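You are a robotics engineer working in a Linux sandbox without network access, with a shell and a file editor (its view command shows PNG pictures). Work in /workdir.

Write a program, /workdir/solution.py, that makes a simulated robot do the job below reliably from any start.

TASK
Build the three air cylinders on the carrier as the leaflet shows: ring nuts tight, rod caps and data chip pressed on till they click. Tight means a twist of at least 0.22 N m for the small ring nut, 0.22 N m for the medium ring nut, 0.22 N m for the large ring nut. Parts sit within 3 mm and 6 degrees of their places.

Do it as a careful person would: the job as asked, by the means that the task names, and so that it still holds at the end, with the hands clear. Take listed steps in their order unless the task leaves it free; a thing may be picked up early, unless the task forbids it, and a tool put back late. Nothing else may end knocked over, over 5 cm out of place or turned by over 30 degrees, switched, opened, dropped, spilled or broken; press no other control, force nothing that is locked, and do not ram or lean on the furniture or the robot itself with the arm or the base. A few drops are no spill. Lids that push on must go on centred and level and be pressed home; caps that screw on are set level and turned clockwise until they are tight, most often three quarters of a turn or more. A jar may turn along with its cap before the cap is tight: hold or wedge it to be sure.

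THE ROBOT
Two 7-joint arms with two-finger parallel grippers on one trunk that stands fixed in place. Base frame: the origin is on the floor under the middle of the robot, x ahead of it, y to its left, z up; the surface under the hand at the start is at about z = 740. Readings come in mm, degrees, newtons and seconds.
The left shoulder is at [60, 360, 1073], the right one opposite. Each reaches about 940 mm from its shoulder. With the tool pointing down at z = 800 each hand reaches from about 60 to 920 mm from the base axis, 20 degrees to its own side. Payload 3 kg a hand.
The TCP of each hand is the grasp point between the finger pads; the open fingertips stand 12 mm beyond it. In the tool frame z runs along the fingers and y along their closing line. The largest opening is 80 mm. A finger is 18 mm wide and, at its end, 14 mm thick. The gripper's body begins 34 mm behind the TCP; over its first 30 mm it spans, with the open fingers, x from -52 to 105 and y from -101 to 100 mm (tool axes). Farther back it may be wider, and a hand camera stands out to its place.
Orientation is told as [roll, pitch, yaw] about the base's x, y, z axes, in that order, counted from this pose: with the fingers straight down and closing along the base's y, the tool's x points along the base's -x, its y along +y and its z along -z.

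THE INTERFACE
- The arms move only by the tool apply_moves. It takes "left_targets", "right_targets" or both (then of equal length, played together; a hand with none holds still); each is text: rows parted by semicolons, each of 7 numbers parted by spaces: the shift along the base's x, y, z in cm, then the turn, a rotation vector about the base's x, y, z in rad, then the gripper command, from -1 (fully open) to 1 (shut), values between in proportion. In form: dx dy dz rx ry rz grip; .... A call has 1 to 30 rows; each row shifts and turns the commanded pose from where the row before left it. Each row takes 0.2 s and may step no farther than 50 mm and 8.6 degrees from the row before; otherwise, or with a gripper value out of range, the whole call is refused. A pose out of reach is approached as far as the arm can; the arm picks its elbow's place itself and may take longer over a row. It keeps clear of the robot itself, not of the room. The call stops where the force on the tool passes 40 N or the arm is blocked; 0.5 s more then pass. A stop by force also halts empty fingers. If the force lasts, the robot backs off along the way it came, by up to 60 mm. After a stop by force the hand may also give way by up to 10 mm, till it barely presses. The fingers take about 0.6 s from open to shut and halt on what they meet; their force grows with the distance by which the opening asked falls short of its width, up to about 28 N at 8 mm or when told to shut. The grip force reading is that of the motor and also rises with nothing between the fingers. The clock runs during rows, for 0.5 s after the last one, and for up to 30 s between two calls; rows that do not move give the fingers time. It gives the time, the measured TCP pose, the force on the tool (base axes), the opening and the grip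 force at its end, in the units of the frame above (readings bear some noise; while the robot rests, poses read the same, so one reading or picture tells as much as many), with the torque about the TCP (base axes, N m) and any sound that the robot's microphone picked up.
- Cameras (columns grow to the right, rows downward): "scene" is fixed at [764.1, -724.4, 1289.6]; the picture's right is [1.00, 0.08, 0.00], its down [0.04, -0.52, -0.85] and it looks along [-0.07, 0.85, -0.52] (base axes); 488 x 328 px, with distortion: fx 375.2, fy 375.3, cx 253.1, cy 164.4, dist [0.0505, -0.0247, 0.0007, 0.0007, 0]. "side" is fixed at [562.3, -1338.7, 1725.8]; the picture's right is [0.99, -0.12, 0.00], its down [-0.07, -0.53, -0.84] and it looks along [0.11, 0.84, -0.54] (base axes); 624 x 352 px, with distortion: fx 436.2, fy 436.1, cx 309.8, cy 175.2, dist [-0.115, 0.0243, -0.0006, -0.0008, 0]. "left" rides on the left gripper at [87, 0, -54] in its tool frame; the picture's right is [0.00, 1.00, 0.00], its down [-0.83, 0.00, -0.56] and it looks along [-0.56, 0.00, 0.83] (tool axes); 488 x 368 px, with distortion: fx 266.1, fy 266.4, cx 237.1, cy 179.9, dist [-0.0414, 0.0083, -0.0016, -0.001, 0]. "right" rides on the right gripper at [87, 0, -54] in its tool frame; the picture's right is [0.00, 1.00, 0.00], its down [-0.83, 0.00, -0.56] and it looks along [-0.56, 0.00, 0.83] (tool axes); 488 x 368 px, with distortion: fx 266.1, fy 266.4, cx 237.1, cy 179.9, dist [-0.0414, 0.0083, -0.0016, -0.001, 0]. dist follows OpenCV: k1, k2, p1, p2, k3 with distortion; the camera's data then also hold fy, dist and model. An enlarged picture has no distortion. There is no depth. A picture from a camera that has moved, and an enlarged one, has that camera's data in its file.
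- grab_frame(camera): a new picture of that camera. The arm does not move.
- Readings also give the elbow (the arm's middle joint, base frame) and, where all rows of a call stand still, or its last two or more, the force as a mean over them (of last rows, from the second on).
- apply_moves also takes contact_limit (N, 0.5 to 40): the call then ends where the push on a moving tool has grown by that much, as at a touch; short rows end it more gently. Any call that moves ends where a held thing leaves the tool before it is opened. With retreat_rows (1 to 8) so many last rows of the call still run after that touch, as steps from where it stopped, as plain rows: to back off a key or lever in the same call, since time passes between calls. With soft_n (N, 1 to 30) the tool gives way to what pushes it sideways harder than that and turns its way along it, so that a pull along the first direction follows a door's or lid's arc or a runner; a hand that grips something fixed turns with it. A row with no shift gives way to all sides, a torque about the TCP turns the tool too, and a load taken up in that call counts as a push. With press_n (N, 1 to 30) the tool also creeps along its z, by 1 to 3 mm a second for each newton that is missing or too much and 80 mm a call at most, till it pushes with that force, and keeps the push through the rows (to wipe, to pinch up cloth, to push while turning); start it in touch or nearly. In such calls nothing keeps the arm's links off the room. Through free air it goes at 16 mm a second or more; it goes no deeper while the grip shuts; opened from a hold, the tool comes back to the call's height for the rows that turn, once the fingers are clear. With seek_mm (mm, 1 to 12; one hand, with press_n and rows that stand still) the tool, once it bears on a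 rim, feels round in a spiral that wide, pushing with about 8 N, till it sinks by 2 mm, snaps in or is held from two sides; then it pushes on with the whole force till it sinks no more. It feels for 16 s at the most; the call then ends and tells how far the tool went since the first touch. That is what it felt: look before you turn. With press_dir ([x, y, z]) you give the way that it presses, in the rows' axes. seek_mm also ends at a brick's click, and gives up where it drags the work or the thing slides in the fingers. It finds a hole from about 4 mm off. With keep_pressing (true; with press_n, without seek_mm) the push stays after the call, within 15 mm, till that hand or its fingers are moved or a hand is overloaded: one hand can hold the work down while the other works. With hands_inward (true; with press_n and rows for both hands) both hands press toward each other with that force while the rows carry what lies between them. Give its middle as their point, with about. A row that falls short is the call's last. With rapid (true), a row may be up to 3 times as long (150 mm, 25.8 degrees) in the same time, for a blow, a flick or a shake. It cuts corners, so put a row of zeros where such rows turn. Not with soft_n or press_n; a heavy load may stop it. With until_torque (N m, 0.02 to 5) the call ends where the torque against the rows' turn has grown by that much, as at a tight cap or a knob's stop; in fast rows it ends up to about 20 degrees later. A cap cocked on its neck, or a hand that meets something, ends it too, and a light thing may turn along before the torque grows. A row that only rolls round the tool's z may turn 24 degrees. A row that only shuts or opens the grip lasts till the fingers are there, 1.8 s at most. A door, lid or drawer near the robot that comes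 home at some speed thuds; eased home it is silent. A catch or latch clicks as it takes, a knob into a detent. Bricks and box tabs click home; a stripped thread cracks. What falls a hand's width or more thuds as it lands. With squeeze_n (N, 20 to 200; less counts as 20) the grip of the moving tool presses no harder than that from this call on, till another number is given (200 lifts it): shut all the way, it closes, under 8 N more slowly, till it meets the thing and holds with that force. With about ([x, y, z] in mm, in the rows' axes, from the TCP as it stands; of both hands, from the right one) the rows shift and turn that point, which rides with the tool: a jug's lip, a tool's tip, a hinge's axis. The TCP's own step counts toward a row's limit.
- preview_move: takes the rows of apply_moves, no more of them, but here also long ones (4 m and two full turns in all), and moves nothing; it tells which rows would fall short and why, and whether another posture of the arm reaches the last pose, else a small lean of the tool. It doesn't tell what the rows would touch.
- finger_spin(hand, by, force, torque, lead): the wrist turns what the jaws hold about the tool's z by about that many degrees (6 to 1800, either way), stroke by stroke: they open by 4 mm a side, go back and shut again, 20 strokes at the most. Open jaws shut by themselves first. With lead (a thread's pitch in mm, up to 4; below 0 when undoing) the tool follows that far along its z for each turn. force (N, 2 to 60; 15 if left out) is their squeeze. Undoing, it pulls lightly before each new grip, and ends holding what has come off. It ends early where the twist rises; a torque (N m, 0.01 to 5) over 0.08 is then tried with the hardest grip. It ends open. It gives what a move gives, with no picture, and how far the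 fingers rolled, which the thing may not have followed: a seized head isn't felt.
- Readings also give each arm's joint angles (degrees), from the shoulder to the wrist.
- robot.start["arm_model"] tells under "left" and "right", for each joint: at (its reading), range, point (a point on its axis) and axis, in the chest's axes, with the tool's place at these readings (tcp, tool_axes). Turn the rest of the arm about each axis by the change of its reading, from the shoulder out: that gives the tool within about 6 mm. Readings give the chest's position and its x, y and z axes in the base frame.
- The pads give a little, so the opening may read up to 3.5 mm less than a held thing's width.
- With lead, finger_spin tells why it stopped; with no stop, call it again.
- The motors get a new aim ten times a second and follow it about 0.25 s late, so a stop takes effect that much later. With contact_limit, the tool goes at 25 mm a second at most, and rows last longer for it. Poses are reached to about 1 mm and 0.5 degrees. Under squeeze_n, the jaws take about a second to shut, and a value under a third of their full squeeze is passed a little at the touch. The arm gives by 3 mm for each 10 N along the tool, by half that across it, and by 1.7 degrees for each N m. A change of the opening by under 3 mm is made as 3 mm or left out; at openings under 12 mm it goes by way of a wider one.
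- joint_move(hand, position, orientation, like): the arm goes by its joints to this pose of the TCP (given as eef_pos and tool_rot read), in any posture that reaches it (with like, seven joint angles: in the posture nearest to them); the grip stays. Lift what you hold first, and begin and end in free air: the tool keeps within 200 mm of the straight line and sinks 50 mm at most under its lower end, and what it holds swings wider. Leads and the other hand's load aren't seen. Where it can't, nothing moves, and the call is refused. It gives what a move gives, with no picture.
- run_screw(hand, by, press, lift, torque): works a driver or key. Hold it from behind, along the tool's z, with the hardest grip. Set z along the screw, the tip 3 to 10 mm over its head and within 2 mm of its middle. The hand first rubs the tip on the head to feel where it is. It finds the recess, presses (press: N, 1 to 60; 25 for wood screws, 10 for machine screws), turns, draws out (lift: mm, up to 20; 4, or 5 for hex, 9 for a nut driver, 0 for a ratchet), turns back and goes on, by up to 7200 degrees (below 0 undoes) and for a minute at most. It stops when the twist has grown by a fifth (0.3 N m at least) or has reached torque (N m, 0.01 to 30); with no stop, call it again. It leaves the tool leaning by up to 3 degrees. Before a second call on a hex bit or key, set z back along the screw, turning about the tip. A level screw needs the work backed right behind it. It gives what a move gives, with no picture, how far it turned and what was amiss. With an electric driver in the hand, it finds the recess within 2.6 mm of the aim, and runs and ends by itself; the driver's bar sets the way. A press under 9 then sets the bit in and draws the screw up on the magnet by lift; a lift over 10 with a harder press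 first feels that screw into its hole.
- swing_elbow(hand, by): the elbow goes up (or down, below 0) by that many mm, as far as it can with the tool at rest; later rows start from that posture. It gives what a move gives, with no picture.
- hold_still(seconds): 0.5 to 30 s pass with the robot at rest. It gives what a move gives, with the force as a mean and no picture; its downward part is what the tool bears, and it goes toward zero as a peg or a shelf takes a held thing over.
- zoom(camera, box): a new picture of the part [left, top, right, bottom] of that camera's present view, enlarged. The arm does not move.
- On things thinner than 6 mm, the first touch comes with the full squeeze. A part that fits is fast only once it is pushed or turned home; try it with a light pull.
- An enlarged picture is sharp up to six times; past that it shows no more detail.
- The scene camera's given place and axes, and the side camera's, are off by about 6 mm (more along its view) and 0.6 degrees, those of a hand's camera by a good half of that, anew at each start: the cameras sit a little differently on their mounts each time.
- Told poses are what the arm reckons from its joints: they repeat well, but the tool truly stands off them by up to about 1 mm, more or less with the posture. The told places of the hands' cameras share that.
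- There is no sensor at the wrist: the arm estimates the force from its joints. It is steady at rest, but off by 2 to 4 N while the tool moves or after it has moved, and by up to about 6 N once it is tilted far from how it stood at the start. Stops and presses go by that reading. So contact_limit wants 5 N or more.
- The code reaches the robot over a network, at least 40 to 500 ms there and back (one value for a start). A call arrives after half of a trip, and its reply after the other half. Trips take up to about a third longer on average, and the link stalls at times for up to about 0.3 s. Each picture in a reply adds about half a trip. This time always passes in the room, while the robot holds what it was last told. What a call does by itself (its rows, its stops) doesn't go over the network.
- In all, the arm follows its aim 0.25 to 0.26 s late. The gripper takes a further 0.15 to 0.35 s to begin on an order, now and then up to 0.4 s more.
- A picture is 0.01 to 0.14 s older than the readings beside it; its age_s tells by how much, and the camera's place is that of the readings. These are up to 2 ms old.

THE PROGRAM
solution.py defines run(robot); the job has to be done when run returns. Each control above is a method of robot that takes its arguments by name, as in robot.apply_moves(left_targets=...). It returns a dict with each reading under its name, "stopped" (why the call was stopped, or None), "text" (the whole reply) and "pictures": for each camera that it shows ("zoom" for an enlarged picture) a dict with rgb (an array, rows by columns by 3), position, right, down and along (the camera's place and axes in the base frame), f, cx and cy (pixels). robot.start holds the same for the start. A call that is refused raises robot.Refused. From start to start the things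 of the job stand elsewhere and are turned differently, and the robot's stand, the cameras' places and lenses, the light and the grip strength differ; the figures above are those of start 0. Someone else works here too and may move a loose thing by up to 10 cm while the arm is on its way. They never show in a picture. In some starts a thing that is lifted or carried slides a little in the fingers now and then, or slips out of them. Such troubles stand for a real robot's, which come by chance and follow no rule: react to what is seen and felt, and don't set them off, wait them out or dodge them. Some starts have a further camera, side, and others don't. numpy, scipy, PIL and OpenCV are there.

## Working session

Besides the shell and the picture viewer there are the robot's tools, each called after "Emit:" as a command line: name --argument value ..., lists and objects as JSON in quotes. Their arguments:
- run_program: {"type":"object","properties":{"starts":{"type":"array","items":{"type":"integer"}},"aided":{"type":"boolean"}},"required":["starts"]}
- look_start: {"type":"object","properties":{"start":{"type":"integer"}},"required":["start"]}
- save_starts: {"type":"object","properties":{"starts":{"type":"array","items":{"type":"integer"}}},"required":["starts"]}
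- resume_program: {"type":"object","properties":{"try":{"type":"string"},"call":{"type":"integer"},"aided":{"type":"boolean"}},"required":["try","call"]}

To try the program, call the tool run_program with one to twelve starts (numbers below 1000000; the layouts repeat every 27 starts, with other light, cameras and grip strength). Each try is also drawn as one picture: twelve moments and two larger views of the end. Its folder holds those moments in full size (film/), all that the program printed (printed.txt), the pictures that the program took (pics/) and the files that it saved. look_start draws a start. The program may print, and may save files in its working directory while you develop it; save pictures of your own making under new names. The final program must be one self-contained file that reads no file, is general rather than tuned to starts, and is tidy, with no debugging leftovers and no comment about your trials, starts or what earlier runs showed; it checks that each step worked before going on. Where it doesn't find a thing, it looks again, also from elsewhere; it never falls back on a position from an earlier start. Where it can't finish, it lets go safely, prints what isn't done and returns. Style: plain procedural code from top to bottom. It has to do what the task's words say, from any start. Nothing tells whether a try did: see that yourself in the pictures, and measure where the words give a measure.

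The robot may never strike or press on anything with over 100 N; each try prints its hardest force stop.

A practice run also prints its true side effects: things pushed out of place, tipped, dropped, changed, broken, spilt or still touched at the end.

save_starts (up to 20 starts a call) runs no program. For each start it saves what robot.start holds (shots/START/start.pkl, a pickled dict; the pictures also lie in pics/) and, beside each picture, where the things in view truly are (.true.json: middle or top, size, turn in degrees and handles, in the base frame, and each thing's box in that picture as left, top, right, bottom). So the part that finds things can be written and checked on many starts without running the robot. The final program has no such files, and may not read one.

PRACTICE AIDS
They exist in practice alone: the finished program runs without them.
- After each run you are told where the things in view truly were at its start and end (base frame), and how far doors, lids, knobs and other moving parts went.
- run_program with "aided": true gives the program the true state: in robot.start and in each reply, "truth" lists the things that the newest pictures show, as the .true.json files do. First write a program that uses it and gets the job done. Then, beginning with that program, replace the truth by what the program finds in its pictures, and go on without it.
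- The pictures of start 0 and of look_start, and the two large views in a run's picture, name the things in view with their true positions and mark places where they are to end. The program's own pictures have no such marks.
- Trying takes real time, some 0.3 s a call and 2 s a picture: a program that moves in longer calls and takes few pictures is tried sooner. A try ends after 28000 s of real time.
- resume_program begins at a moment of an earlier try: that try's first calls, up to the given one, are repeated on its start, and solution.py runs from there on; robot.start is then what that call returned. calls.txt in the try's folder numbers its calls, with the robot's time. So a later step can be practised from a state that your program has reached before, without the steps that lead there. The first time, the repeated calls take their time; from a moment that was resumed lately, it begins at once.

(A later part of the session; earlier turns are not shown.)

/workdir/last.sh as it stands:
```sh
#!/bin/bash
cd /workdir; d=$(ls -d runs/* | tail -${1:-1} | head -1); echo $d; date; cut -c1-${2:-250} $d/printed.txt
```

```bash
cd /workdir; ./last.sh
```

```text
runs/007_start0
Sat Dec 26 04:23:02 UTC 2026
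{'left': array([-1.45, -0.34, -2.34,  0.19, -0.3 , -0.11]), 'right': array([0., 0., 0., 0., 0., 0.])} [764.87 159.87 738.4 ] 0.17278051904511144
== state cal at call 12
(np.float64(14.5), np.float64(30.0), array([620.  , 139.  , 760.5 , -21.54,   0.  ]), 34.0)
   fit 1 data chip sup=0.56 pos=[617.9  139.65 739.67] d=[-2.1   0.65 -0.33] tilt=[-0. -0.] yaw=0.0
   fit 2 data chip sup=0.49 pos=[618.01 140.02 739.29] d=[ 0.11  0.37 -0.38] tilt=[-0.  0.] yaw=0.0
   fit 3 data chip (held) sup=0.51 pos=[618.51 138.26 753.84] d=[ 0.14 -0.86 -0.76] tilt=[-0.35  0.18] yaw=0.0
[20] t=32.5 [618.2 139.3 775.4 -21.9  -0.1] F=[0.1, 0.1, -2.9] M=[-0.13, 0.07, -0.03] w=16.8 gf=28.3  [-0.72 -0.74 21.57]
   fit 4 data chip (held) sup=0.57 pos=[720.36 202.24 761.59] d=[ 1.3   0.21 -0.24] tilt=[-0.71 -0.46] yaw=21.7
[22] t=35.9 [718.5 202.7 783.4  -0.2  -0.4] F=[0.3, -0.1, -1.3] M=[-0.08, 0.02, 0.0] w=16.8 gf=27.9 
== state chip at call 22
  z 18.4 part [ 0.49 -0.41 19.16] [23] t=37.7 [718.8 201.7 781.    0.2  -1.2] F=[-0.8, -0.4, -0.3] M=[0.01, -0.07, 0.05] w=16.8 gf=28.3 
  z 16.4 part [ 0.49 -0.21 15.56] [24] t=38.9 [718.8 201.9 777.4   0.2  -1.2] F=[-0.2, -1.8, -1.6] M=[0.1, 0.03, 0.12] w=16.8 gf=28.2 
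  z 14.4 part [-0.81  0.69 14.76] [25] t=40.1 [717.5 202.8 776.6   0.2  -1.2] F=[0.0, -1.9, -0.7] M=[0.13, 0.09, 0.1] w=16.8 gf=28.7 
  z 12.4 part [ 0.33 -0.12 11.78] [26] t=41.4 [718.5 202.  773.6  -0.3  -0.8] F=[-1.1, -2.1, -1.6] M=[0.0, -0.21, 0.1] w=16.8 gf=27.6 
  z 11.4 part [ 0.24 -0.12 11.86] [27] t=42.7 [718.6 202.  773.7  -0.3  -1.3] F=[-0.6, -2.5, -1.5] M=[0.14, -0.1, 0.06] w=16.8 gf=28.1 
  z 10.4 part [ 0.45 -0.11 11.46] [28] t=43.9 [718.8 202.  773.3   0.2  -1.3] F=[-0.5, -2.1, 1.3] M=[0.14, 0.0, 0.07] w=16.8 gf=28.1 
  z 9.4 part [ 0.45 -0.1  11.28] [29] t=45.1 [718.5 202.  773.1   0.2  -0.5] F=[0.5, -1.1, 4.7] M=[0.05, 0.04, 0.01] w=16.8 gf=27.9 
  z 8.4 part [ 0.48 -0.22 11.26] [30] t=46.4 [718.8 201.9 773.1  -0.3  -1.2] F=[-2.1, 0.1, 9.5] M=[0.05, -0.05, -0.09] w=16.8 gf=27.5 
  z 7.4 part [ 0.08 -0.1  10.08] [31] t=47.6 [718.2 202.  771.9   0.3  -0.7] F=[-3.4, 0.4, 15.3] M=[-0.02, -0.01, -0.13] w=16.8 gf=27.9 heard: snap
  z 6.4 part [ 0.08 -0.11  9.56] [32] t=48.8 [718.4 202.  771.4  -0.1  -1.2] F=[-6.1, 2.4, 20.8] M=[-0.11, -0.08, -0.05] w=16.8 gf=27.5 
  z 5.4 part [0.56 0.19 8.67] [33] t=50.6 [718.8 202.3 770.5  -0.1  -1. ] F=[-9.4, 1.7, 26.2] M=[-0.17, -0.06, -0.09] w=16.8 gf=28.3 
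  z 4.4 part [0.67 0.19 8.58] [34] t=52.5 [718.8 202.3 770.4  -0.1  -0.7] F=[-11.0, 2.8, 33.2] M=[-0.17, -0.07, -0.11] w=16.8 gf=28.1 
  z 3.4 part [0.71 0.19 8.68] [35] t=53.8 [718.8 202.3 770.5  -0.1  -0.6] F=[-4.9, -0.1, 3.7] M=[-0.13, -0.06, -0.09] w=16.8 gf=28.4 stops so far: 1, the hardest at 44 N | stopped in row 3 (left hand): the force on the tool passed its limit at 44 N (
   fit 5 data chip sup=0.72 pos=[720.12 201.7  750.36] d=[ 0.25  0.11 -0.04] tilt=[-0.71 -0.4 ] yaw=21.7
(np.float64(14.48911520559402), np.float64(24.891152055940196), array([730.  , 349.  , 794.  ,  -0.94,   0.  ]), 49.0)
   fit 6 small barrel sup=0.70 pos=[729.17 348.36 738.3 ] d=[-0.83 -0.64 -1.7 ] tilt=[-0.01  0.  ] yaw=-116.2
   fit 7 small barrel sup=0.79 pos=[730.18 348.38 737.63] d=[ 1.01  0.02 -0.67] tilt=[-0.  0.] yaw=-115.1
   fit 8 small barrel (held) sup=0.80 pos=[730.05 347.5  751.78] d=[ 0.78 -0.69 -0.35] tilt=[0.13 0.16] yaw=-114.3
[46] t=70.8 [728.5 348.2 808.1  -0.9   0.3] F=[-0.2, -0.2, -3.2] M=[-0.13, -0.02, -0.11] w=32.4 gf=27.9 stops so far: 1, the hardest at 44 N [-1.27 -0.68 56.33]
   fit 9 small barrel (held) sup=0.82 pos=[763.9  241.43 764.52] d=[-0.82 -0.03  0.35] tilt=[0.37 0.4 ] yaw=-89.8
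[48] t=74.3 [763.1 241.5 820.5  23.4   0.2] F=[-0.2, -0.6, -3.1] M=[-0.07, -0.03, 0.0] w=32.4 gf=28.2 stops so far: 1, the hardest at 44 N
  z 20.4 part [ 0.03 -0.2  20.13] [49] t=76.7 [763.4 241.3 816.1  23.4   0.7] F=[0.3, -1.0, -2.6] M=[0.11, -0.03, -0.01] w=32.4 gf=28.1 stops so far: 1, the hardest at 44 N
  z 17.4 part [-0.07  0.9  17.73] [50] t=78.0 [763.3 242.4 813.7  23.4   0.7] F=[-0.1, -1.0, -1.9] M=[0.08, -0.01, 0.08] w=32.4 gf=28.3 stops so far: 1, the hardest at 44 N
  z 14.4 part [ 0.7  -0.22 15.24] [51] t=79.2 [763.9 241.2 811.2  23.4   0.9] F=[1.6, -1.4, 0.9] M=[-0.08, 0.08, 0.07] w=32.4 gf=28.2 stops so far: 1, the hardest at 44 N
  z 11.4 part [-0.27 -0.4  10.13] [52] t=80.4 [763.1 241.1 806.1  23.4   0.7] F=[0.5, -2.1, -1.5] M=[-0.02, -0.05, -0.01] w=32.4 gf=27.4 stops so far: 1, the hardest at 44 N
  z 9.4 part [-0.17 -0.4  10.13] [53] t=81.7 [763.2 241.1 806.1  23.3   0.7] F=[-0.4, -3.3, -1.0] M=[-0.13, -0.07, 0.01] w=32.4 gf=28.1 stops so far: 1, the hardest at 44 N
  z 7.4 part [0.81 0.48 9.54] [54] t=82.9 [764.  241.9 805.5  23.3   0.9] F=[1.4, -3.6, 2.7] M=[-0.07, 0.05, -0.02] w=32.4 gf=28.1 stops so far: 1, the hardest at 44 N
  z 5.4 part [1.63 0.6  9.13] [55] t=84.8 [765.  242.1 805.1  23.3   0.7] F=[1.8, -2.6, 7.7] M=[0.04, 0.09, 0.07] w=32.4 gf=28.5 stops so far: 1, the hardest at 44 N
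   fit 10 small barrel sup=0.68 pos=[766.11 242.14 749.29] d=[ 1.49  0.52 -1.11] tilt=[ 0.01 -0.01] yaw=-0.3
== state barrel at call 58
```

```bash
cd /workdir && ls && wc -l src/* && cat src/10_head.py src/20_vision.py
```

```text
__pycache__
dev.py
dv.py
geo.py
last.sh
mk.sh
mont.py
pics
runs
shots
showlog.py
solution.py
src
start0
tmp
tr.py
x1.py
x2.py
x3.py
x4.py
xlib.py
  180 src/10_head.py
  281 src/20_vision.py
   70 src/30_motion.py
  161 src/40_plan.py
   70 src/45_calib.py
  101 src/50_handle.py
    9 src/90_run.py
  872 total
"""Builds three air cylinders on their carrier, step by step as the leaflet shows.

The hand cameras are calibrated on the carrier and find every part by its known shape. The left
hand fits the parts; one that it cannot take upright is first set down within its reach.
Lengths are in mm and angles in degrees. A hand's pose is [x, y, z, yaw, pitch]: the fingers always
close along a level line, and a positive pitch points them away from the camera's side.
"""
from types import SimpleNamespace

import cv2
import numpy as np
from scipy.optimize import least_squares
from scipy.spatial.transform import Rotation

# ---------------------------------------------------------------- the kit and the robot

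SIZES = ("small", "medium", "large")
BORE = (12.5, 16.0, 20.0)
ROD = (5.0, 6.0, 8.0)
STEPS = ("barrel", "piston", "spring", "guide bush", "ring nut", "rod cap")

# Each colour is a weighting of red, green and blue; EITHER is a step in brightness of any sign.
BLUE, BLACK, RED, BRASS, GREEN, BRIGHT, EITHER = range(7)
WEIGHTS = np.array([[-.7, -.3, 1], [-.34, -.33, -.33], [1, -.5, -.5], [.8, .2, -1], [-.6, 1, -.4],
                    [.34, .33, .33], [.34, .33, .33]], np.float32)

# The carrier's frame has its origin on the table, under the middle pocket.
POCKETS = np.array([[0, 81.75], [0, 0], [0, -91.75]])
POCKET_HALF = (23.5, 27.0, 31.0)
SOCKET = np.array([-44.87, 41.85])
PLATE_MIDDLE, PLATE_HALF = np.array([-9.0, -8.0]), np.array([54.0, 137.0])
PLATE_TOP, SOCKET_TOP, POCKET_TOP = 12.0, 18.0, 20.0

# The leaflet's frame has its origin at the middle of its lower edge.
LEAFLET_HALF, LEAFLET_LENGTH, LEAFLET_SLOPE = 219.0, 309.0, np.radians(60.4)

SHOULDER = {"left": np.array([60.0, 360, 1073]), "right": np.array([60.0, -360, 1073])}
SIDE = {"left": 1, "right": -1}
TOOL_DOWN = np.diag([-1.0, 1, -1])
UP = np.array([0.0, 0, 1])

world = SimpleNamespace()


class Trouble(Exception):
    """A step cannot be done."""


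def make_part(kind, size):
    """A part's shape in its own frame, which has its origin under the middle of its foot.

    solid: stacked cylinders (radius, bottom, top). rings: (radius, height, colour, inward), with
    the way from the edge into that colour as (outward, upward). sides: (radius, bottom, top,
    colour). width and hold: the diameter that the fingers take, and the TCP's height on the part.
    """
    bore, rod, colour = BORE[size], ROD[size], (BLUE, BLACK, RED)[size]
    part = SimpleNamespace(kind=kind, size=size, name=f"{SIZES[size]} {kind}", colour=colour, foot=0.0,
                           inner=[], pos=None, axes=np.eye(3), fitted=False)
    if kind == "barrel":
        r = bore + 4
        part.foot, part.width, part.hold = bore + 5, 2 * r, 54.0
        part.solid = [(r, 0, 62)]
        part.rings = []
        part.inner = [(r, 50, colour, (0, -1)), (r - .2, 62, EITHER, (-1, 0)), (bore, 60.8, BLACK, (-1, 0))]
        part.sides = [(r, 9, 49, colour), (r, 51, 61, EITHER)]
    elif kind == "piston":
        r = bore - .4
        part.colour, part.width, part.hold = EITHER, 2 * rod, 88.0
        part.solid = [(r, 0, 12), (rod, 12, 94.8), (rod - 1.2, 94.8, 96)]
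        part.rings = [(rod, 94.8, EITHER, (-1, -1))]
        part.inner = [(r, 4, BLACK, (0, 1)), (r, 8, BLACK, (0, -1)), (r, 12, EITHER, (-1, 0)),
                      (rod - 1.2, 96, EITHER, (-1, 0))]
        part.sides = [(rod, 14, 94, EITHER)]
    elif kind == "spring":
        r = rod + 4.2
        part.width, part.hold = 2 * r, 33.0
        part.solid = [(r, .8, 32.4)]
        part.rings = [(r, .8, colour, (-1, 1)), (r, 32.4, colour, (-1, -1))]
        part.sides = [(r, 2, 31, colour)]
    elif kind == "guide bush":
        r, boss = bore + 3.5, rod + 4.5
        part.colour, part.width, part.hold = BRASS, 2 * boss, 23.0
        part.solid = [(bore - .4, 0, 6), (r, 6, 9), (boss, 9, 22)]
        part.rings = [(r, 6, BRASS, (-1, 1)), (r, 9, BRASS, (-1, -1)), (boss, 22, BRASS, (-1, -1))]
        part.inner = [(rod + .3, 22, BLACK, (-1, 0))]
        part.sides = [(boss, 10, 21, BRASS)]
    elif kind == "ring nut":
        r = bore + 8.1
        part.width, part.hold = 2 * r + .8, 19.0
        part.solid = [(r, 0, 16)]
        part.rings = [(r, 0, colour, (-1, 1)), (r, 16, colour, (-1, -1))]
        part.inner = [(rod + 5.5, 16, EITHER, (-1, 0))]
        part.sides = [(r + .3, 1, 15, colour)]
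    elif kind == "rod cap":
        r = rod + 4
        part.width, part.hold = 2 * r, 17.0
        part.solid = [(r, 0, 15), (r - 2, 15, 17)]
        part.rings = [(r, 0, colour, (-1, 1)), (r, 15, colour, (-1, -1)), (r - 2, 17, colour, (-1, -1))]
        part.sides = [(r, 1, 14, colour)]
    else:
        part.name, part.colour, part.width, part.hold = kind, GREEN, 18.0, 20.5
        part.solid = [(9, 0, 16), (8, 16, 17)]
        part.rings = [(9, 0, GREEN, (-1, 1)), (9, 16, GREEN, (-1, -1)), (8, 17, GREEN, (-1, -1))]
        part.sides = [(9, 1, 15, GREEN)]
    part.height = part.solid[-1][2]
    part.radius = max(max(r for r, _, _ in part.solid), part.foot * np.sqrt(2))
    return part


def make_carrier(pos, yaw):
    return SimpleNamespace(kind="carrier", pos=pos, axes=about_z(yaw), height=2 * POCKET_TOP, radius=120.0)


# ---------------------------------------------------------------- geometry

def unit(v):
    return v / (np.linalg.norm(v, axis=-1, keepdims=True) + 1e-12)


def turn(rotvec):
    return Rotation.from_rotvec(rotvec, degrees=True).as_matrix()


def about_z(angle):
    c, s = np.cos(np.radians(angle)), np.sin(np.radians(angle))
    return np.array([[c, -s, 0], [s, c, 0], [0, 0, 1]])


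def bearing(v):
    return np.degrees(np.arctan2(v[1], v[0]))


def wrap(angle, period=360.0):
    return (angle + period / 2) % period - period / 2


def tool_axes(pose):
    return about_z(pose[3]) @ turn([0, -pose[4], 0]) @ TOOL_DOWN


def middle(part):
    return part.pos + part.axes[:, 2] * part.height / 2


def on_carrier(xy, height):
    return world.carrier.pos + world.carrier.axes @ np.array([xy[0], xy[1], height])


def cuts_box(low, high, a, b):
    """Which of the segments from a to b pass through an upright box."""
    d = np.where(np.abs(b - a) < 1e-9, 1e-9, b - a)
    t0, t1 = (np.asarray(low) - a) / d, (np.asarray(high) - a) / d
    return np.maximum(np.minimum(t0, t1).max(-1), 0) < np.minimum(np.maximum(t0, t1).min(-1), 1)


def cuts_part(part, a, b, grow=0.0):
    """Which of the segments from a to b, in the part's frame, pass through it."""
    a, b = np.broadcast_arrays(a, b)
    d = np.where(np.abs(b - a) < 1e-9, 1e-9, b - a)
    nearest = -(a[..., :2] * d[..., :2]).sum(-1) / (d[..., :2] ** 2).sum(-1)
    hit = np.zeros(a.shape[:-1], bool)
    for r, bottom, top in part.solid:
        t0, t1 = (bottom - grow - a[..., 2]) / d[..., 2], (top + grow - a[..., 2]) / d[..., 2]
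        t0, t1 = np.maximum(np.minimum(t0, t1), 0), np.minimum(np.maximum(t0, t1), 1)
        t = np.minimum(np.maximum(nearest, t0), t1)[..., None]
        hit |= (t0 < t1) & (((a[..., :2] + t * d[..., :2]) ** 2).sum(-1) < (r + grow) ** 2)
    if part.foot:
        half = part.foot + grow
        hit |= cuts_box([-half, -half, -grow], [half, half, 8 + grow], a, b)
    return hit


def finger_boxes(opening):
    """Both fingers as boxes (low corner, high corner) in the tool's frame."""
    h = opening / 2
    one = [([-9, h, -6.3], [9, h + 14.5, 12.2]), ([-10, h + 7, -15], [10, h + 21, -6.3]),
           ([-11, h + 11, -22], [11, h + 25, -15]), ([-11, h, -34], [11, h + 27, -22])]
    return one + [([lo[0], -hi[1], lo[2]], [hi[0], -lo[1], hi[2]]) for lo, hi in one]


# ---------------------------------------------------------------- pictures

def make_view(picture, hand):
    """A hand camera's picture together with the hand's state at that moment."""
    u, _, vt = np.linalg.svd(np.array([picture["right"], picture["down"], picture["along"]], float))
    view = SimpleNamespace(rgb=picture["rgb"], hand=hand, told=(np.array(picture["position"], float), u @ vt),
                           f=np.array([picture["f"], picture.get("fy", picture["f"])]), dist=picture.get("dist"),
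                           centre=np.array([picture["cx"], picture["cy"]]) - .5, opening=opening_of(hand))
    view.tcp, view.tool = tool_of(hand)
    view.eye, view.axes = mounted(view, world.mount[hand])
    return view


def mounted(view, mount):
    """The camera's true place and axes, given how it sits off its told mount."""
    eye, axes = view.told
    return eye + axes.T @ mount[:3], turn(mount[3:6]).T @ axes


def project(view, points, camera=None):
    eye, axes = camera or (view.eye, view.axes)
    p = (points - eye) @ axes.T
    xy = p[..., :2] / np.maximum(p[..., 2:], 1.0)
    if view.dist is not None:
        k1, k2, p1, p2, k3 = view.dist
        x, y = np.moveaxis(np.clip(xy, -1.5, 1.5), -1, 0)
        r = x * x + y * y
        g = 1 + r * (k1 + r * (k2 + r * k3))
        xy = np.stack([x * g + 2 * p1 * x * y + p2 * (r + 2 * x * x),
                       y * g + p1 * (r + 2 * y * y) + 2 * p2 * x * y], -1)
    return xy * view.f + view.centre


def in_picture(view, pixels, border=3):
    rows, columns = view.rgb.shape[:2]
    return ((pixels >= border) & (pixels < np.array([columns, rows]) - 1 - border)).all(-1)


def pixels_per_mm(view, point):
    return view.f[0] / max((point - view.eye) @ view.axes[2], 20.0)


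def sample(image, pixels):
    flat = pixels.reshape(-1, 2).astype(np.float32)
    padded = np.pad(flat, ((0, -len(flat) % 1024 or 1024), (0, 0))).reshape(-1, 1024, 2)
    values = cv2.remap(image, padded, None, cv2.INTER_LINEAR, borderMode=cv2.BORDER_REPLICATE)
    return values.reshape(-1, *image.shape[2:])[:len(flat)].reshape(pixels.shape[:-1] + image.shape[2:])


def grab(hand):
    return make_view(world.robot.grab_frame(camera=hand)["pictures"][hand], hand)


def zoom(hand, box):
    reply = world.robot.zoom(camera=hand, box=[int(round(v)) for v in box])
    return make_view(reply["pictures"]["zoom"], hand)


def look_at(hand, point, radius):
    """An enlarged picture of what lies within the radius of a point."""
    lens = world.lens[hand]
    tcp, tool = tool_of(hand)
    local = lens.tcp + lens.tool @ tool.T @ (point - tcp)
    size = np.array(lens.rgb.shape[1::-1], float)
    half = size * np.clip(radius * pixels_per_mm(lens, local) / size[1], 1 / 11, 1 / 2)
    centre = np.clip(project(lens, local), half, size - half)
    return zoom(hand, [*(centre - half), *(centre + half)])


# ---------------------------------------------------------------- outlines

def edge_rows(points, tangents, inward, colour):
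    """Edge samples as rows: point, tangent, the way into the colour, and the colour."""
    rows = np.empty((len(points), 10))
    rows[:, :3], rows[:, 3:6], rows[:, 6:9], rows[:, 9] = points, tangents, inward, colour
    return rows


def line_edge(a, b, inward, colour, spacing):
    a, b = np.array(a, float), np.array(b, float)
    count = max(2, int(np.linalg.norm(b - a) / spacing))
    return edge_rows(np.linspace(a, b, count), unit(b - a), inward, colour)


def ring_edge(r, z, colour, inward, spacing):
    a = np.linspace(0, 2 * np.pi, max(12, int(2 * np.pi * r / spacing)), endpoint=False)
    out = np.stack([np.cos(a), np.sin(a), 0 * a], 1)
    return edge_rows(r * out + z * UP, np.cross(UP, out), inward[0] * out + inward[1] * UP, colour)


def square_edge(half, z, colour, rise, spacing):
    sides = [about_z(a) for a in (0, 90, 180, 270)]
    return np.vstack([line_edge(s @ [half, 1.5 - half, z], s @ [half, half - 1.5, z], s @ [-1, 0, rise],
                                colour, spacing) for s in sides])


def hidden(view, points, part=None, others=()):
    """Which points lie behind a finger or another part, as the camera sees them."""
    eye, ends = (view.eye - view.tcp) @ view.tool, (points - view.tcp) @ view.tool
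    result = np.zeros(points.shape[:-1], bool)
    for low, high in finger_boxes(view.opening):
        result |= cuts_box(np.array(low) - .7, np.array(high) + .7, eye, ends)
    for other in others:
        if other is not part and other.pos is not None:
            result |= cuts_part(other, (view.eye - other.pos) @ other.axes, (points - other.pos) @ other.axes, .4)
    return result


def own_outline(part, eye, spacing):
    """The edges that a part shows to an eye at that place in its frame."""
    contour = [ring_edge(*ring, spacing) for ring in part.rings]
    for r, bottom, top, colour in part.sides:
        spread = np.degrees(np.arccos(min(1.0, r / (np.hypot(eye[0], eye[1]) + 1e-6))))
        for sign in (-1, 1):
            out = about_z(bearing(eye) + sign * spread)[:, 0]
            contour.append(line_edge(r * out + bottom * UP, r * out + top * UP, -out, colour, spacing))
    if part.foot:
        contour += [square_edge(part.foot, z, part.colour, rise, spacing) for z, rise in ((0, 1), (8, -1))]
        for x, y in ((1, 1), (1, -1), (-1, 1), (-1, -1)):
            corner = part.foot * np.array([x, y, 0])
            contour.append(line_edge(corner + UP, corner + 7 * UP, [-x, -y, 0], part.colour, spacing))
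    contour = np.vstack(contour)
    ray = unit(contour[:, :3] - eye)
    across = unit(np.cross(contour[:, 3:6], ray))
    beside = contour[:, :3] - .25 * across * np.sign((across * contour[:, 6:9]).sum(1))[:, None]
    contour = contour[~cuts_part(part, eye, beside + 150 * ray)]
    if not part.inner:
        return contour
    inner = np.vstack([ring_edge(*ring, spacing) for ring in part.inner])
    lifted = inner[:, :3] + np.where(inner[:, 2:3] > part.height - 1.5, 1.3, 0) * UP
    return np.vstack([contour, inner[~cuts_part(part, eye, lifted, -.1)]])


def outline(part, pos, axes, view, spacing=1.2):
    """The part's edges that this view can show, in the part's frame."""
    eye = (view.eye - pos) @ axes
    edges = carrier_outline(eye, 2 * spacing) if part.kind == "carrier" else own_outline(part, eye, spacing)
    points = pos + edges[:, :3] @ axes.T
    return edges[in_picture(view, project(view, points)) & ~hidden(view, points, part, world.parts)]


def carrier_outline(eye, spacing):
    """The pockets' bright rims and the socket's dark outline, in the carrier's frame."""
    edges = []
    for xy, half in zip(POCKETS, POCKET_HALF):
        rim = square_edge(half, POCKET_TOP, BRIGHT, 0, spacing)
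        rim[:, :2] += xy
        edges.append(rim)
    ring = ring_edge(12.3, SOCKET_TOP + .15, BLACK, (-1, 0), spacing / 2)
    ring[:, :2] += SOCKET
    return np.vstack(edges + [ring[((eye - ring[:, :3]) * ring[:, 6:9]).sum(1) > 5]])


# ---------------------------------------------------------------- fitting outlines to pictures

def colour_planes(view, blur, part=None):
    """The picture as one plane per colour; a spring's coils are closed up to a solid shape."""
    planes = cv2.GaussianBlur(view.rgb.astype(np.float32), (0, 0), .8) @ WEIGHTS.T
    if part is not None and part.kind == "spring":
        width = int(4.5 * pixels_per_mm(view, middle(part))) | 1
        disc = cv2.getStructuringElement(cv2.MORPH_ELLIPSE, (width, width))
        planes[..., part.colour] = cv2.morphologyEx(planes[..., part.colour].copy(), cv2.MORPH_CLOSE, disc)
    return cv2.GaussianBlur(planes, (0, 0), blur)


def pick_plane(planes, pixels, colours):
    """Each edge's own colour at its pixels; the edges run along the pixels' first axis."""
    values = np.empty(pixels.shape[:-1], np.float32)
    for colour in np.unique(colours):
        values[colours == colour] = sample(np.ascontiguousarray(planes[..., int(colour)]), pixels[colours == colour])
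    return values


def edge_frames(edges, to_pixels):
    """Where the edges fall in the picture, their direction there, and their inward normal."""
    pixels = to_pixels(edges[:, :3])
    along = unit(to_pixels(edges[:, :3] + .1 * edges[:, 3:6]) - pixels)
    normal = along[:, ::-1] * [1, -1]
    inward = ((to_pixels(edges[:, :3] + .1 * edges[:, 6:9]) - pixels) * normal).sum(1)
    return pixels, along, normal * np.where(inward < 0, -1, 1)[:, None]


def trace_edges(planes, edges, to_pixels, reach):
    """The picture's edge nearest to each model edge, within reach (pixels), and whether there is one."""
    pixels, along, normal = edge_frames(edges, to_pixels)
    steps = np.arange(-reach - 1, reach + 1.01, .5)
    grid = (pixels[:, None, None] + normal[:, None, None] * steps[:, None, None]
            + along[:, None, None] * np.array([-2, 0, 2])[:, None])
    profile = pick_plane(planes, grid, edges[:, 9]).mean(2)
    slope, steps = profile[:, 2:] - profile[:, :-2], steps[1:-1]
    slope = np.where(edges[:, 9:] == EITHER, np.abs(slope), slope)
    peak = np.zeros(slope.shape, bool)
    peak[:, 1:-1] = (slope[:, 1:-1] >= slope[:, 2:]) & (slope[:, 1:-1] > slope[:, :-2]) & (slope[:, 1:-1] > 1.2)
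    merit = peak * np.abs(slope) ** .7 * np.exp(-.5 * (steps / (.8 * reach)) ** 2)
    row, k = np.arange(len(edges)), np.clip(merit.argmax(1), 1, len(steps) - 2)
    a, b, c = slope[row, k - 1], slope[row, k], slope[row, k + 1]
    offset = steps[k] + .25 * np.clip((a - c) / np.minimum(a - 2 * b + c, -1e-6), -1, 1)
    return pixels + normal * offset[:, None], normal, peak[row, k]


def refine(targets, x, prior, spread, reaches):
    """Fits parameters so that model edges fall on the pictures' edges.

    Each target is (planes, pixels per mm, edges_for(x), pixels_for(x, points)). Gives the parameters
    and the share of the model's edges that were found where they belong.
    """
    support = 0.0
    for reach in reaches:
        found, total = [], 0
        for planes, scale, edges_for, pixels_for in targets:
            edges = edges_for(x)
            total += len(edges)
            if len(edges):
                hit, normal, ok = trace_edges(planes, edges, lambda p: pixels_for(x, p), max(2.5, reach * scale))
                found.append((pixels_for, edges[ok, :3], hit[ok], normal[ok] / max(reach * scale / 4, .6)))
        if sum(len(f[1]) for f in found) < 12:
            return x, 0.0

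        def misses(y):
            return np.concatenate([((f(y, p) - hit) * normal).sum(1) for f, p, hit, normal in found])

        def residuals(y):
            m = misses(y)
            return np.concatenate([np.sign(m) * np.sqrt(np.log1p(m * m)) * .4, (y - prior) / spread])

        x = least_squares(residuals, x, diff_step=None, x_scale=np.minimum(spread, 1.0), max_nfev=12).x
        support = (np.abs(misses(x)) < 2.2).sum() / total
    return x, support


def edge_scores(planes, edges, to_pixels, pixel_sets, contrast):
    """How well the edges are borne out at each of several sets of pixels (edges by sets by 2)."""
    normal = edge_frames(edges, to_pixels)[2][:, None]
    slope = (pick_plane(planes, pixel_sets + normal, edges[:, 9])
             - pick_plane(planes, pixel_sets - normal, edges[:, 9])) / contrast
    slope = np.where(edges[:, 9:] == EITHER, np.abs(slope) - .1, np.maximum(slope, 0))
    return (slope / (1 + np.abs(slope))).mean(0)


def fit_part(part, views, spread, frame=None, pivot=None):
    """The part's pose that best explains the views, near its present one: (pos, axes, support).

    spread tells how far it may have shifted along, and turned about, the frame's three axes.
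    """
    frame = np.eye(3) if frame is None else frame
    pivot = part.pos if pivot is None else pivot
    spread = np.array(spread, float)

    def placed(x):
        rotation = turn(frame @ x[3:])
        return pivot + rotation @ (part.pos - pivot) + frame @ x[:3], rotation @ part.axes

    def pixels_in(view):
        def pixels_for(x, points):
            pos, axes = placed(x)
            return project(view, pos + points @ axes.T)
        return pixels_for

    x = np.zeros(6)
    lever = np.array([1, 1, 1] + [57.3 / max(part.height, 25) * 1.5] * 2 + [57.3 / part.radius])
    step = max(.8, np.prod(np.maximum(4 * spread / lever, 1)) ** (1 / max((spread / lever > .5).sum(), 1)) / 24)
    ranges = [np.arange(-int(2 * s / d), int(2 * s / d) + 1) * d for s, d in zip(spread, step * lever)]
    trials = np.stack(np.meshgrid(*ranges), -1).reshape(-1, 6)
    if len(trials) > 1:
        rotations = Rotation.from_rotvec(trials[:, 3:] @ frame.T, degrees=True).as_matrix()
        scores = -.004 * ((trials / spread) ** 2).sum(1)
        for view in views:
            edges = outline(part, part.pos, part.axes, view, 2.5)
            if len(edges):
                arms = part.pos + edges[:, :3] @ part.axes.T - pivot
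                points = pivot + np.einsum("tij,ej->eti", rotations, arms) + trials[:, :3] @ frame.T
                blur = max(.8, .5 * step * pixels_per_mm(view, middle(part)))
                scores += edge_scores(colour_planes(view, blur, part), edges, lambda p: pixels_in(view)(x, p),
                                      project(view, points), 25 / (blur + 1)) / len(views)
        x = trials[scores.argmax()]
    targets = [(colour_planes(view, .7, part), pixels_per_mm(view, middle(part)),
                lambda y, view=view: outline(part, *placed(y), view), pixels_in(view)) for view in views]
    x, support = refine(targets, x, np.zeros(6), spread, (1.5 * step, 1.0, .7, .6))
    return (*placed(x), support)
```

```bash
cd /workdir && cat src/30_motion.py src/40_plan.py
```

```text
# ---------------------------------------------------------------- moving the arms

def reading(hand, name):
    return np.array(world.reply[f"{hand}_{name}"], float)


def opening_of(hand):
    return float(reading(hand, "grip_width"))


def tool_of(hand):
    rotation = Rotation.from_euler("xyz", reading(hand, "tool_rot"), degrees=True)
    return reading(hand, "eef_pos"), rotation.as_matrix() @ TOOL_DOWN


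def pose_of(hand):
    """The hand's pose, with the yaw counted on as far as the last joint has turned."""
    tcp, tool = tool_of(hand)
    yaw = bearing(tool[:, 1]) - 90
    wound = bearing(tcp - SHOULDER[hand]) + SIDE[hand] * reading(hand, "joint angles")[6]
    pitch = np.degrees(np.arctan2(tool[:, 2] @ about_z(yaw)[:, 0], -tool[2, 2]))
    return np.array([*tcp, wound + wrap(yaw - wound), pitch])


def raised(pose, by):
    return pose + np.array([0, 0, by, 0, 0])


def send(hand, poses, still=0, **options):
    """Plays one row per pose. Gives why the arm stopped early, or None."""
    for first in range(0, max(len(poses), 1), 26):
        tcp, tool = tool_of(hand)
        rows = []
        for pose in poses[first:first + 26]:
            axes = tool_axes(pose)
            rows.append([*(pose[:3] - tcp) / 10, *Rotation.from_matrix(axes @ tool.T).as_rotvec()])
            tcp, tool = pose[:3], axes
        rows += [[0] * 6] * (still if first + 26 >= len(poses) else 0)
        grip = 1 - world.opening[hand] / 40
        text = "; ".join(" ".join(f"{v:.5f}" for v in [*row, grip]) for row in rows)
        world.reply = world.robot.apply_moves(**{f"{hand}_targets": text}, **options)
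        if world.reply["stopped"]:
            return world.reply["stopped"]
    return None


def leg(start, end, step=36.0, swing=6.5):
    """Poses along a straight line, eased in and out."""
    change = end - start
    length = max(np.linalg.norm(change[:3]) / step, np.hypot(change[3], change[4]) / swing)
    count = int(np.ceil(length))
    weights = np.ones(max(count, 1)) if count < 2 else np.array([.4, *np.ones(count - 1), .45, .15])
    return list(start + np.outer(np.cumsum(weights) / weights.sum(), change))


def move(hand, *waypoints, step=36.0, still=1, **options):
    """Moves through the waypoints. Gives why the arm stopped early, or None."""
    poses, start = [], pose_of(hand)
    for waypoint in waypoints:
        poses += leg(start, np.array(waypoint, float), step)
        start = poses[-1]
    return send(hand, poses, still, **options)


def set_fingers(hand, opening):
    """Opens the fingers to that width, or shuts them on what lies between them."""
    world.opening[hand] = float(np.clip(opening, 0, 80))
    send(hand, [], still=1)


# ---------------------------------------------------------------- room for the hand

def box_surface(low, high, spacing):
    lines = [np.linspace(a, b, int(np.ceil((b - a) / spacing)) + 1) for a, b in zip(low, high)]
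    grid = np.stack(np.meshgrid(*lines), -1).reshape(-1, 3)
    return grid[((grid == low) | (grid == high)).any(1)]


BODY = np.vstack([box_surface(low, high, spacing) for low, high, spacing in (
    ([-19, -98, -42], [19, 98, -34], 7), ([-25, -104, -70], [25, 104, -42], 9),
    ([-32, -104, -125], [32, 104, -70], 14), ([-53, -16, -85], [-29, 16, -43], 8),
    ([28, -8, -102], [80, 8, -66], 9), ([75, -17, -86], [115, 17, -58], 8), ([82, -17, -58], [104, 17, -46], 8),
    ([-46, -46, -260], [46, 46, -102], 16))])


def wrist_of(hand, pose):
    """The wrist's middle: 207 mm behind the TCP and 88 mm off the tool's axis, toward the shoulder."""
    axis = tool_axes(pose)[:, 2]
    back = pose[:3] - 207 * axis
    toward = SHOULDER[hand] - back
    return back + 88 * unit(toward - axis * (toward @ axis))


def stretch(hand, pose):
    return np.linalg.norm(wrist_of(hand, pose) - SHOULDER[hand])


def winding(hand, pose):
    """Roughly the last joint's angle in this pose."""
    return SIDE[hand] * (pose[3] - bearing(pose[:3] - SHOULDER[hand]))


def reachable(hand, pose, limit=714.0):
    return 330 < stretch(hand, pose) < limit and -192 < winding(hand, pose) < 100


def hand_points(hand, pose, opening):
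    """Points all over the fingers, the hand, the wrist and the lower side of the forearm."""
    fingers = [box_surface(low, high, 5) for low, high in finger_boxes(opening)]
    points = pose[:3] + np.vstack(fingers + [BODY]) @ tool_axes(pose).T
    wrist = wrist_of(hand, pose)
    along = unit(SHOULDER[hand] - wrist)
    across = unit(np.cross(along, UP))
    angle, length = np.meshgrid(np.linspace(-1.6, 1.6, 13), np.arange(-45, 260, 15.0))
    arm = (wrist + length.reshape(-1, 1) * along + 85 * np.sin(angle).reshape(-1, 1) * across
           - 58 * np.cos(angle).reshape(-1, 1) * UP)
    return np.vstack([points, arm])


def columns_of(part):
    """A part as upright columns that stand on the table: rows of x, y, radius and top."""
    solid = part.solid + ([(part.foot * 1.4, 0, 8)] if part.foot else [])
    slant = np.sqrt(max(0.0, 1 - part.axes[2, 2] ** 2))
    rows = []
    for r, bottom, top in solid:
        for z in np.linspace(bottom, top, 2 + int(slant * (top - bottom) / 6)):
            centre = part.pos + z * part.axes[:, 2]
            rows.append([centre[0], centre[1], r, centre[2] + r * slant])
    return np.array(rows[1::2] if slant < .05 and part.axes[2, 2] > 0 else rows)


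def obstacles(*leave_out):
    kept = [p for p in world.parts if p.pos is not None and not any(p is q for q in leave_out)]
    return np.vstack([columns_of(p) for p in kept] + [np.zeros((0, 4))])


def leaflet_gap(points):
    back, across, height = ((points - world.leaflet.pos) @ world.leaflet.axes).T
    sheet = height * np.cos(LEAFLET_SLOPE) - back * np.sin(LEAFLET_SLOPE)
    return np.max([np.abs(across) - LEAFLET_HALF, sheet, height - LEAFLET_LENGTH * np.sin(LEAFLET_SLOPE)], 0)


def carrier_gap(points):
    local = (points - world.carrier.pos) @ world.carrier.axes
    blocks = [(PLATE_MIDDLE, PLATE_HALF, PLATE_TOP), (SOCKET, 12.3, SOCKET_TOP)]
    blocks += [(xy, half, POCKET_TOP) for xy, half in zip(POCKETS, POCKET_HALF)]
    return np.min([np.maximum((np.abs(local[:, :2] - xy) - half).max(1), local[:, 2] - top)
                   for xy, half, top in blocks], 0)


def clearance(points, columns, far=30.0):
    """The least gap between the points and the parts, the carrier and the leaflet."""
    gap = min(far, leaflet_gap(points).min() - 5)
    points = points[points[:, 2] < max(columns[:, 3].max(initial=0), world.carrier.pos[2] + POCKET_TOP) + far]
    if not len(points):
        return gap
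    low, high = points.min(0) - far, points.max(0) + far
    near = columns[((columns[:, :2] + columns[:, 2:3] > low[:2]) & (columns[:, :2] - columns[:, 2:3] < high[:2])).all(1)
                   & (columns[:, 3] > low[2])]
    aside = np.hypot(points[:, 0, None] - near[:, 0], points[:, 1, None] - near[:, 1]) - near[:, 2]
    gap = np.maximum(aside, points[:, 2, None] - near[:, 3]).min(initial=gap)
    return min(gap, carrier_gap(points).min())


def part_points(part, pos, axes):
    """Points round a part's rims, were it placed so."""
    solid = part.solid + ([(part.foot * 1.4, 0, 8)] if part.foot else [])
    rims = [ring_edge(r, z, 0, (0, 0), 6)[:, :3] for r, bottom, top in solid
            for z in np.linspace(bottom, top, 2 + int((top - bottom) / 12))]
    return pos + np.vstack(rims) @ axes.T


def carried(pose, grip):
    """Where a held part is when the hand stands in this pose: (pos, axes)."""
    tool = tool_axes(pose)
    return pose[:3] + tool @ grip[0], tool @ grip[1]


def travel_clearance(hand, poses, columns):
    part = world.held[hand]
    gaps = []
    for pose in poses:
        points = hand_points(hand, pose, max(opening_of(hand), world.opening[hand]))
        if part is not None:
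            points = np.vstack([points, part_points(part, *carried(pose, part.grip))])
        gaps.append(min(clearance(points, columns), points[:, 2].min() - world.carrier.pos[2]))
    return min(gaps)


def within_reach(hand, pose):
    """The pose, drawn in toward the shoulder as far as the arm needs it."""
    pose = pose.copy()
    while stretch(hand, pose) > 714:
        pose[:2] -= 2 * unit(pose[:2] - SHOULDER[hand][:2])
    return pose


def route(hand, goal):
    """Waypoints to the goal: straight up, across as low as is safe, and straight down."""
    start, columns = pose_of(hand), obstacles(world.held[hand])
    count = 2 + int(max(np.linalg.norm(goal[:2] - start[:2]) / 18, np.abs(goal[3:] - start[3:]).max() / 9))
    share = np.linspace(0, 1, count)[:, None]
    for pull in (0, 60, 130):
        for height in np.arange(min(start[2], goal[2]), world.carrier.pos[2] + 330, 15):
            poses = start + share * (goal - start)
            poses[:, 2] = np.maximum(poses[:, 2], height)
            poses[:, 0] -= pull * np.sin(np.pi * share[:, 0])
            poses = [poses[0]] + [within_reach(hand, p) for p in poses[1:-1]] + [poses[-1]]
            need = min(18.0, travel_clearance(hand, [raised(poses[0], 40), raised(poses[-1], 40)], columns) - 1)
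            if need > 0 and all(travel_clearance(hand, [p], columns) >= need for p in poses):
                return poses
    raise Trouble(f"no free way for the {hand} hand")


def travel(hand, goal, still=1):
    """Takes the hand to a pose over whatever stands in between."""
    goal = np.array(goal, float)
    start, across = pose_of(hand), np.array(route(hand, goal))
    poses = leg(start, across[0]) if across[0, 2] > start[2] + .5 else []
    steps = np.diff(across, axis=0)
    effort = np.maximum(np.linalg.norm(steps[:, :3], axis=1) / 38, np.hypot(steps[:, 3], steps[:, 4]) / 7)
    done = np.concatenate([[0], np.cumsum(effort + 1e-6)])
    marks = np.array(leg(np.zeros(5), np.array([done[-1], 0, 0, 0, 0]), 1.0))[:, 0]
    poses += list(np.stack([np.interp(marks, done, column) for column in across.T], 1))
    if across[-1, 2] > goal[2] + .5:
        poses += leg(across[-1], goal)
    stopped = send(hand, poses, still)
    if stopped:
        raise Trouble(f"the {hand} arm was stopped on its way ({stopped})")
```

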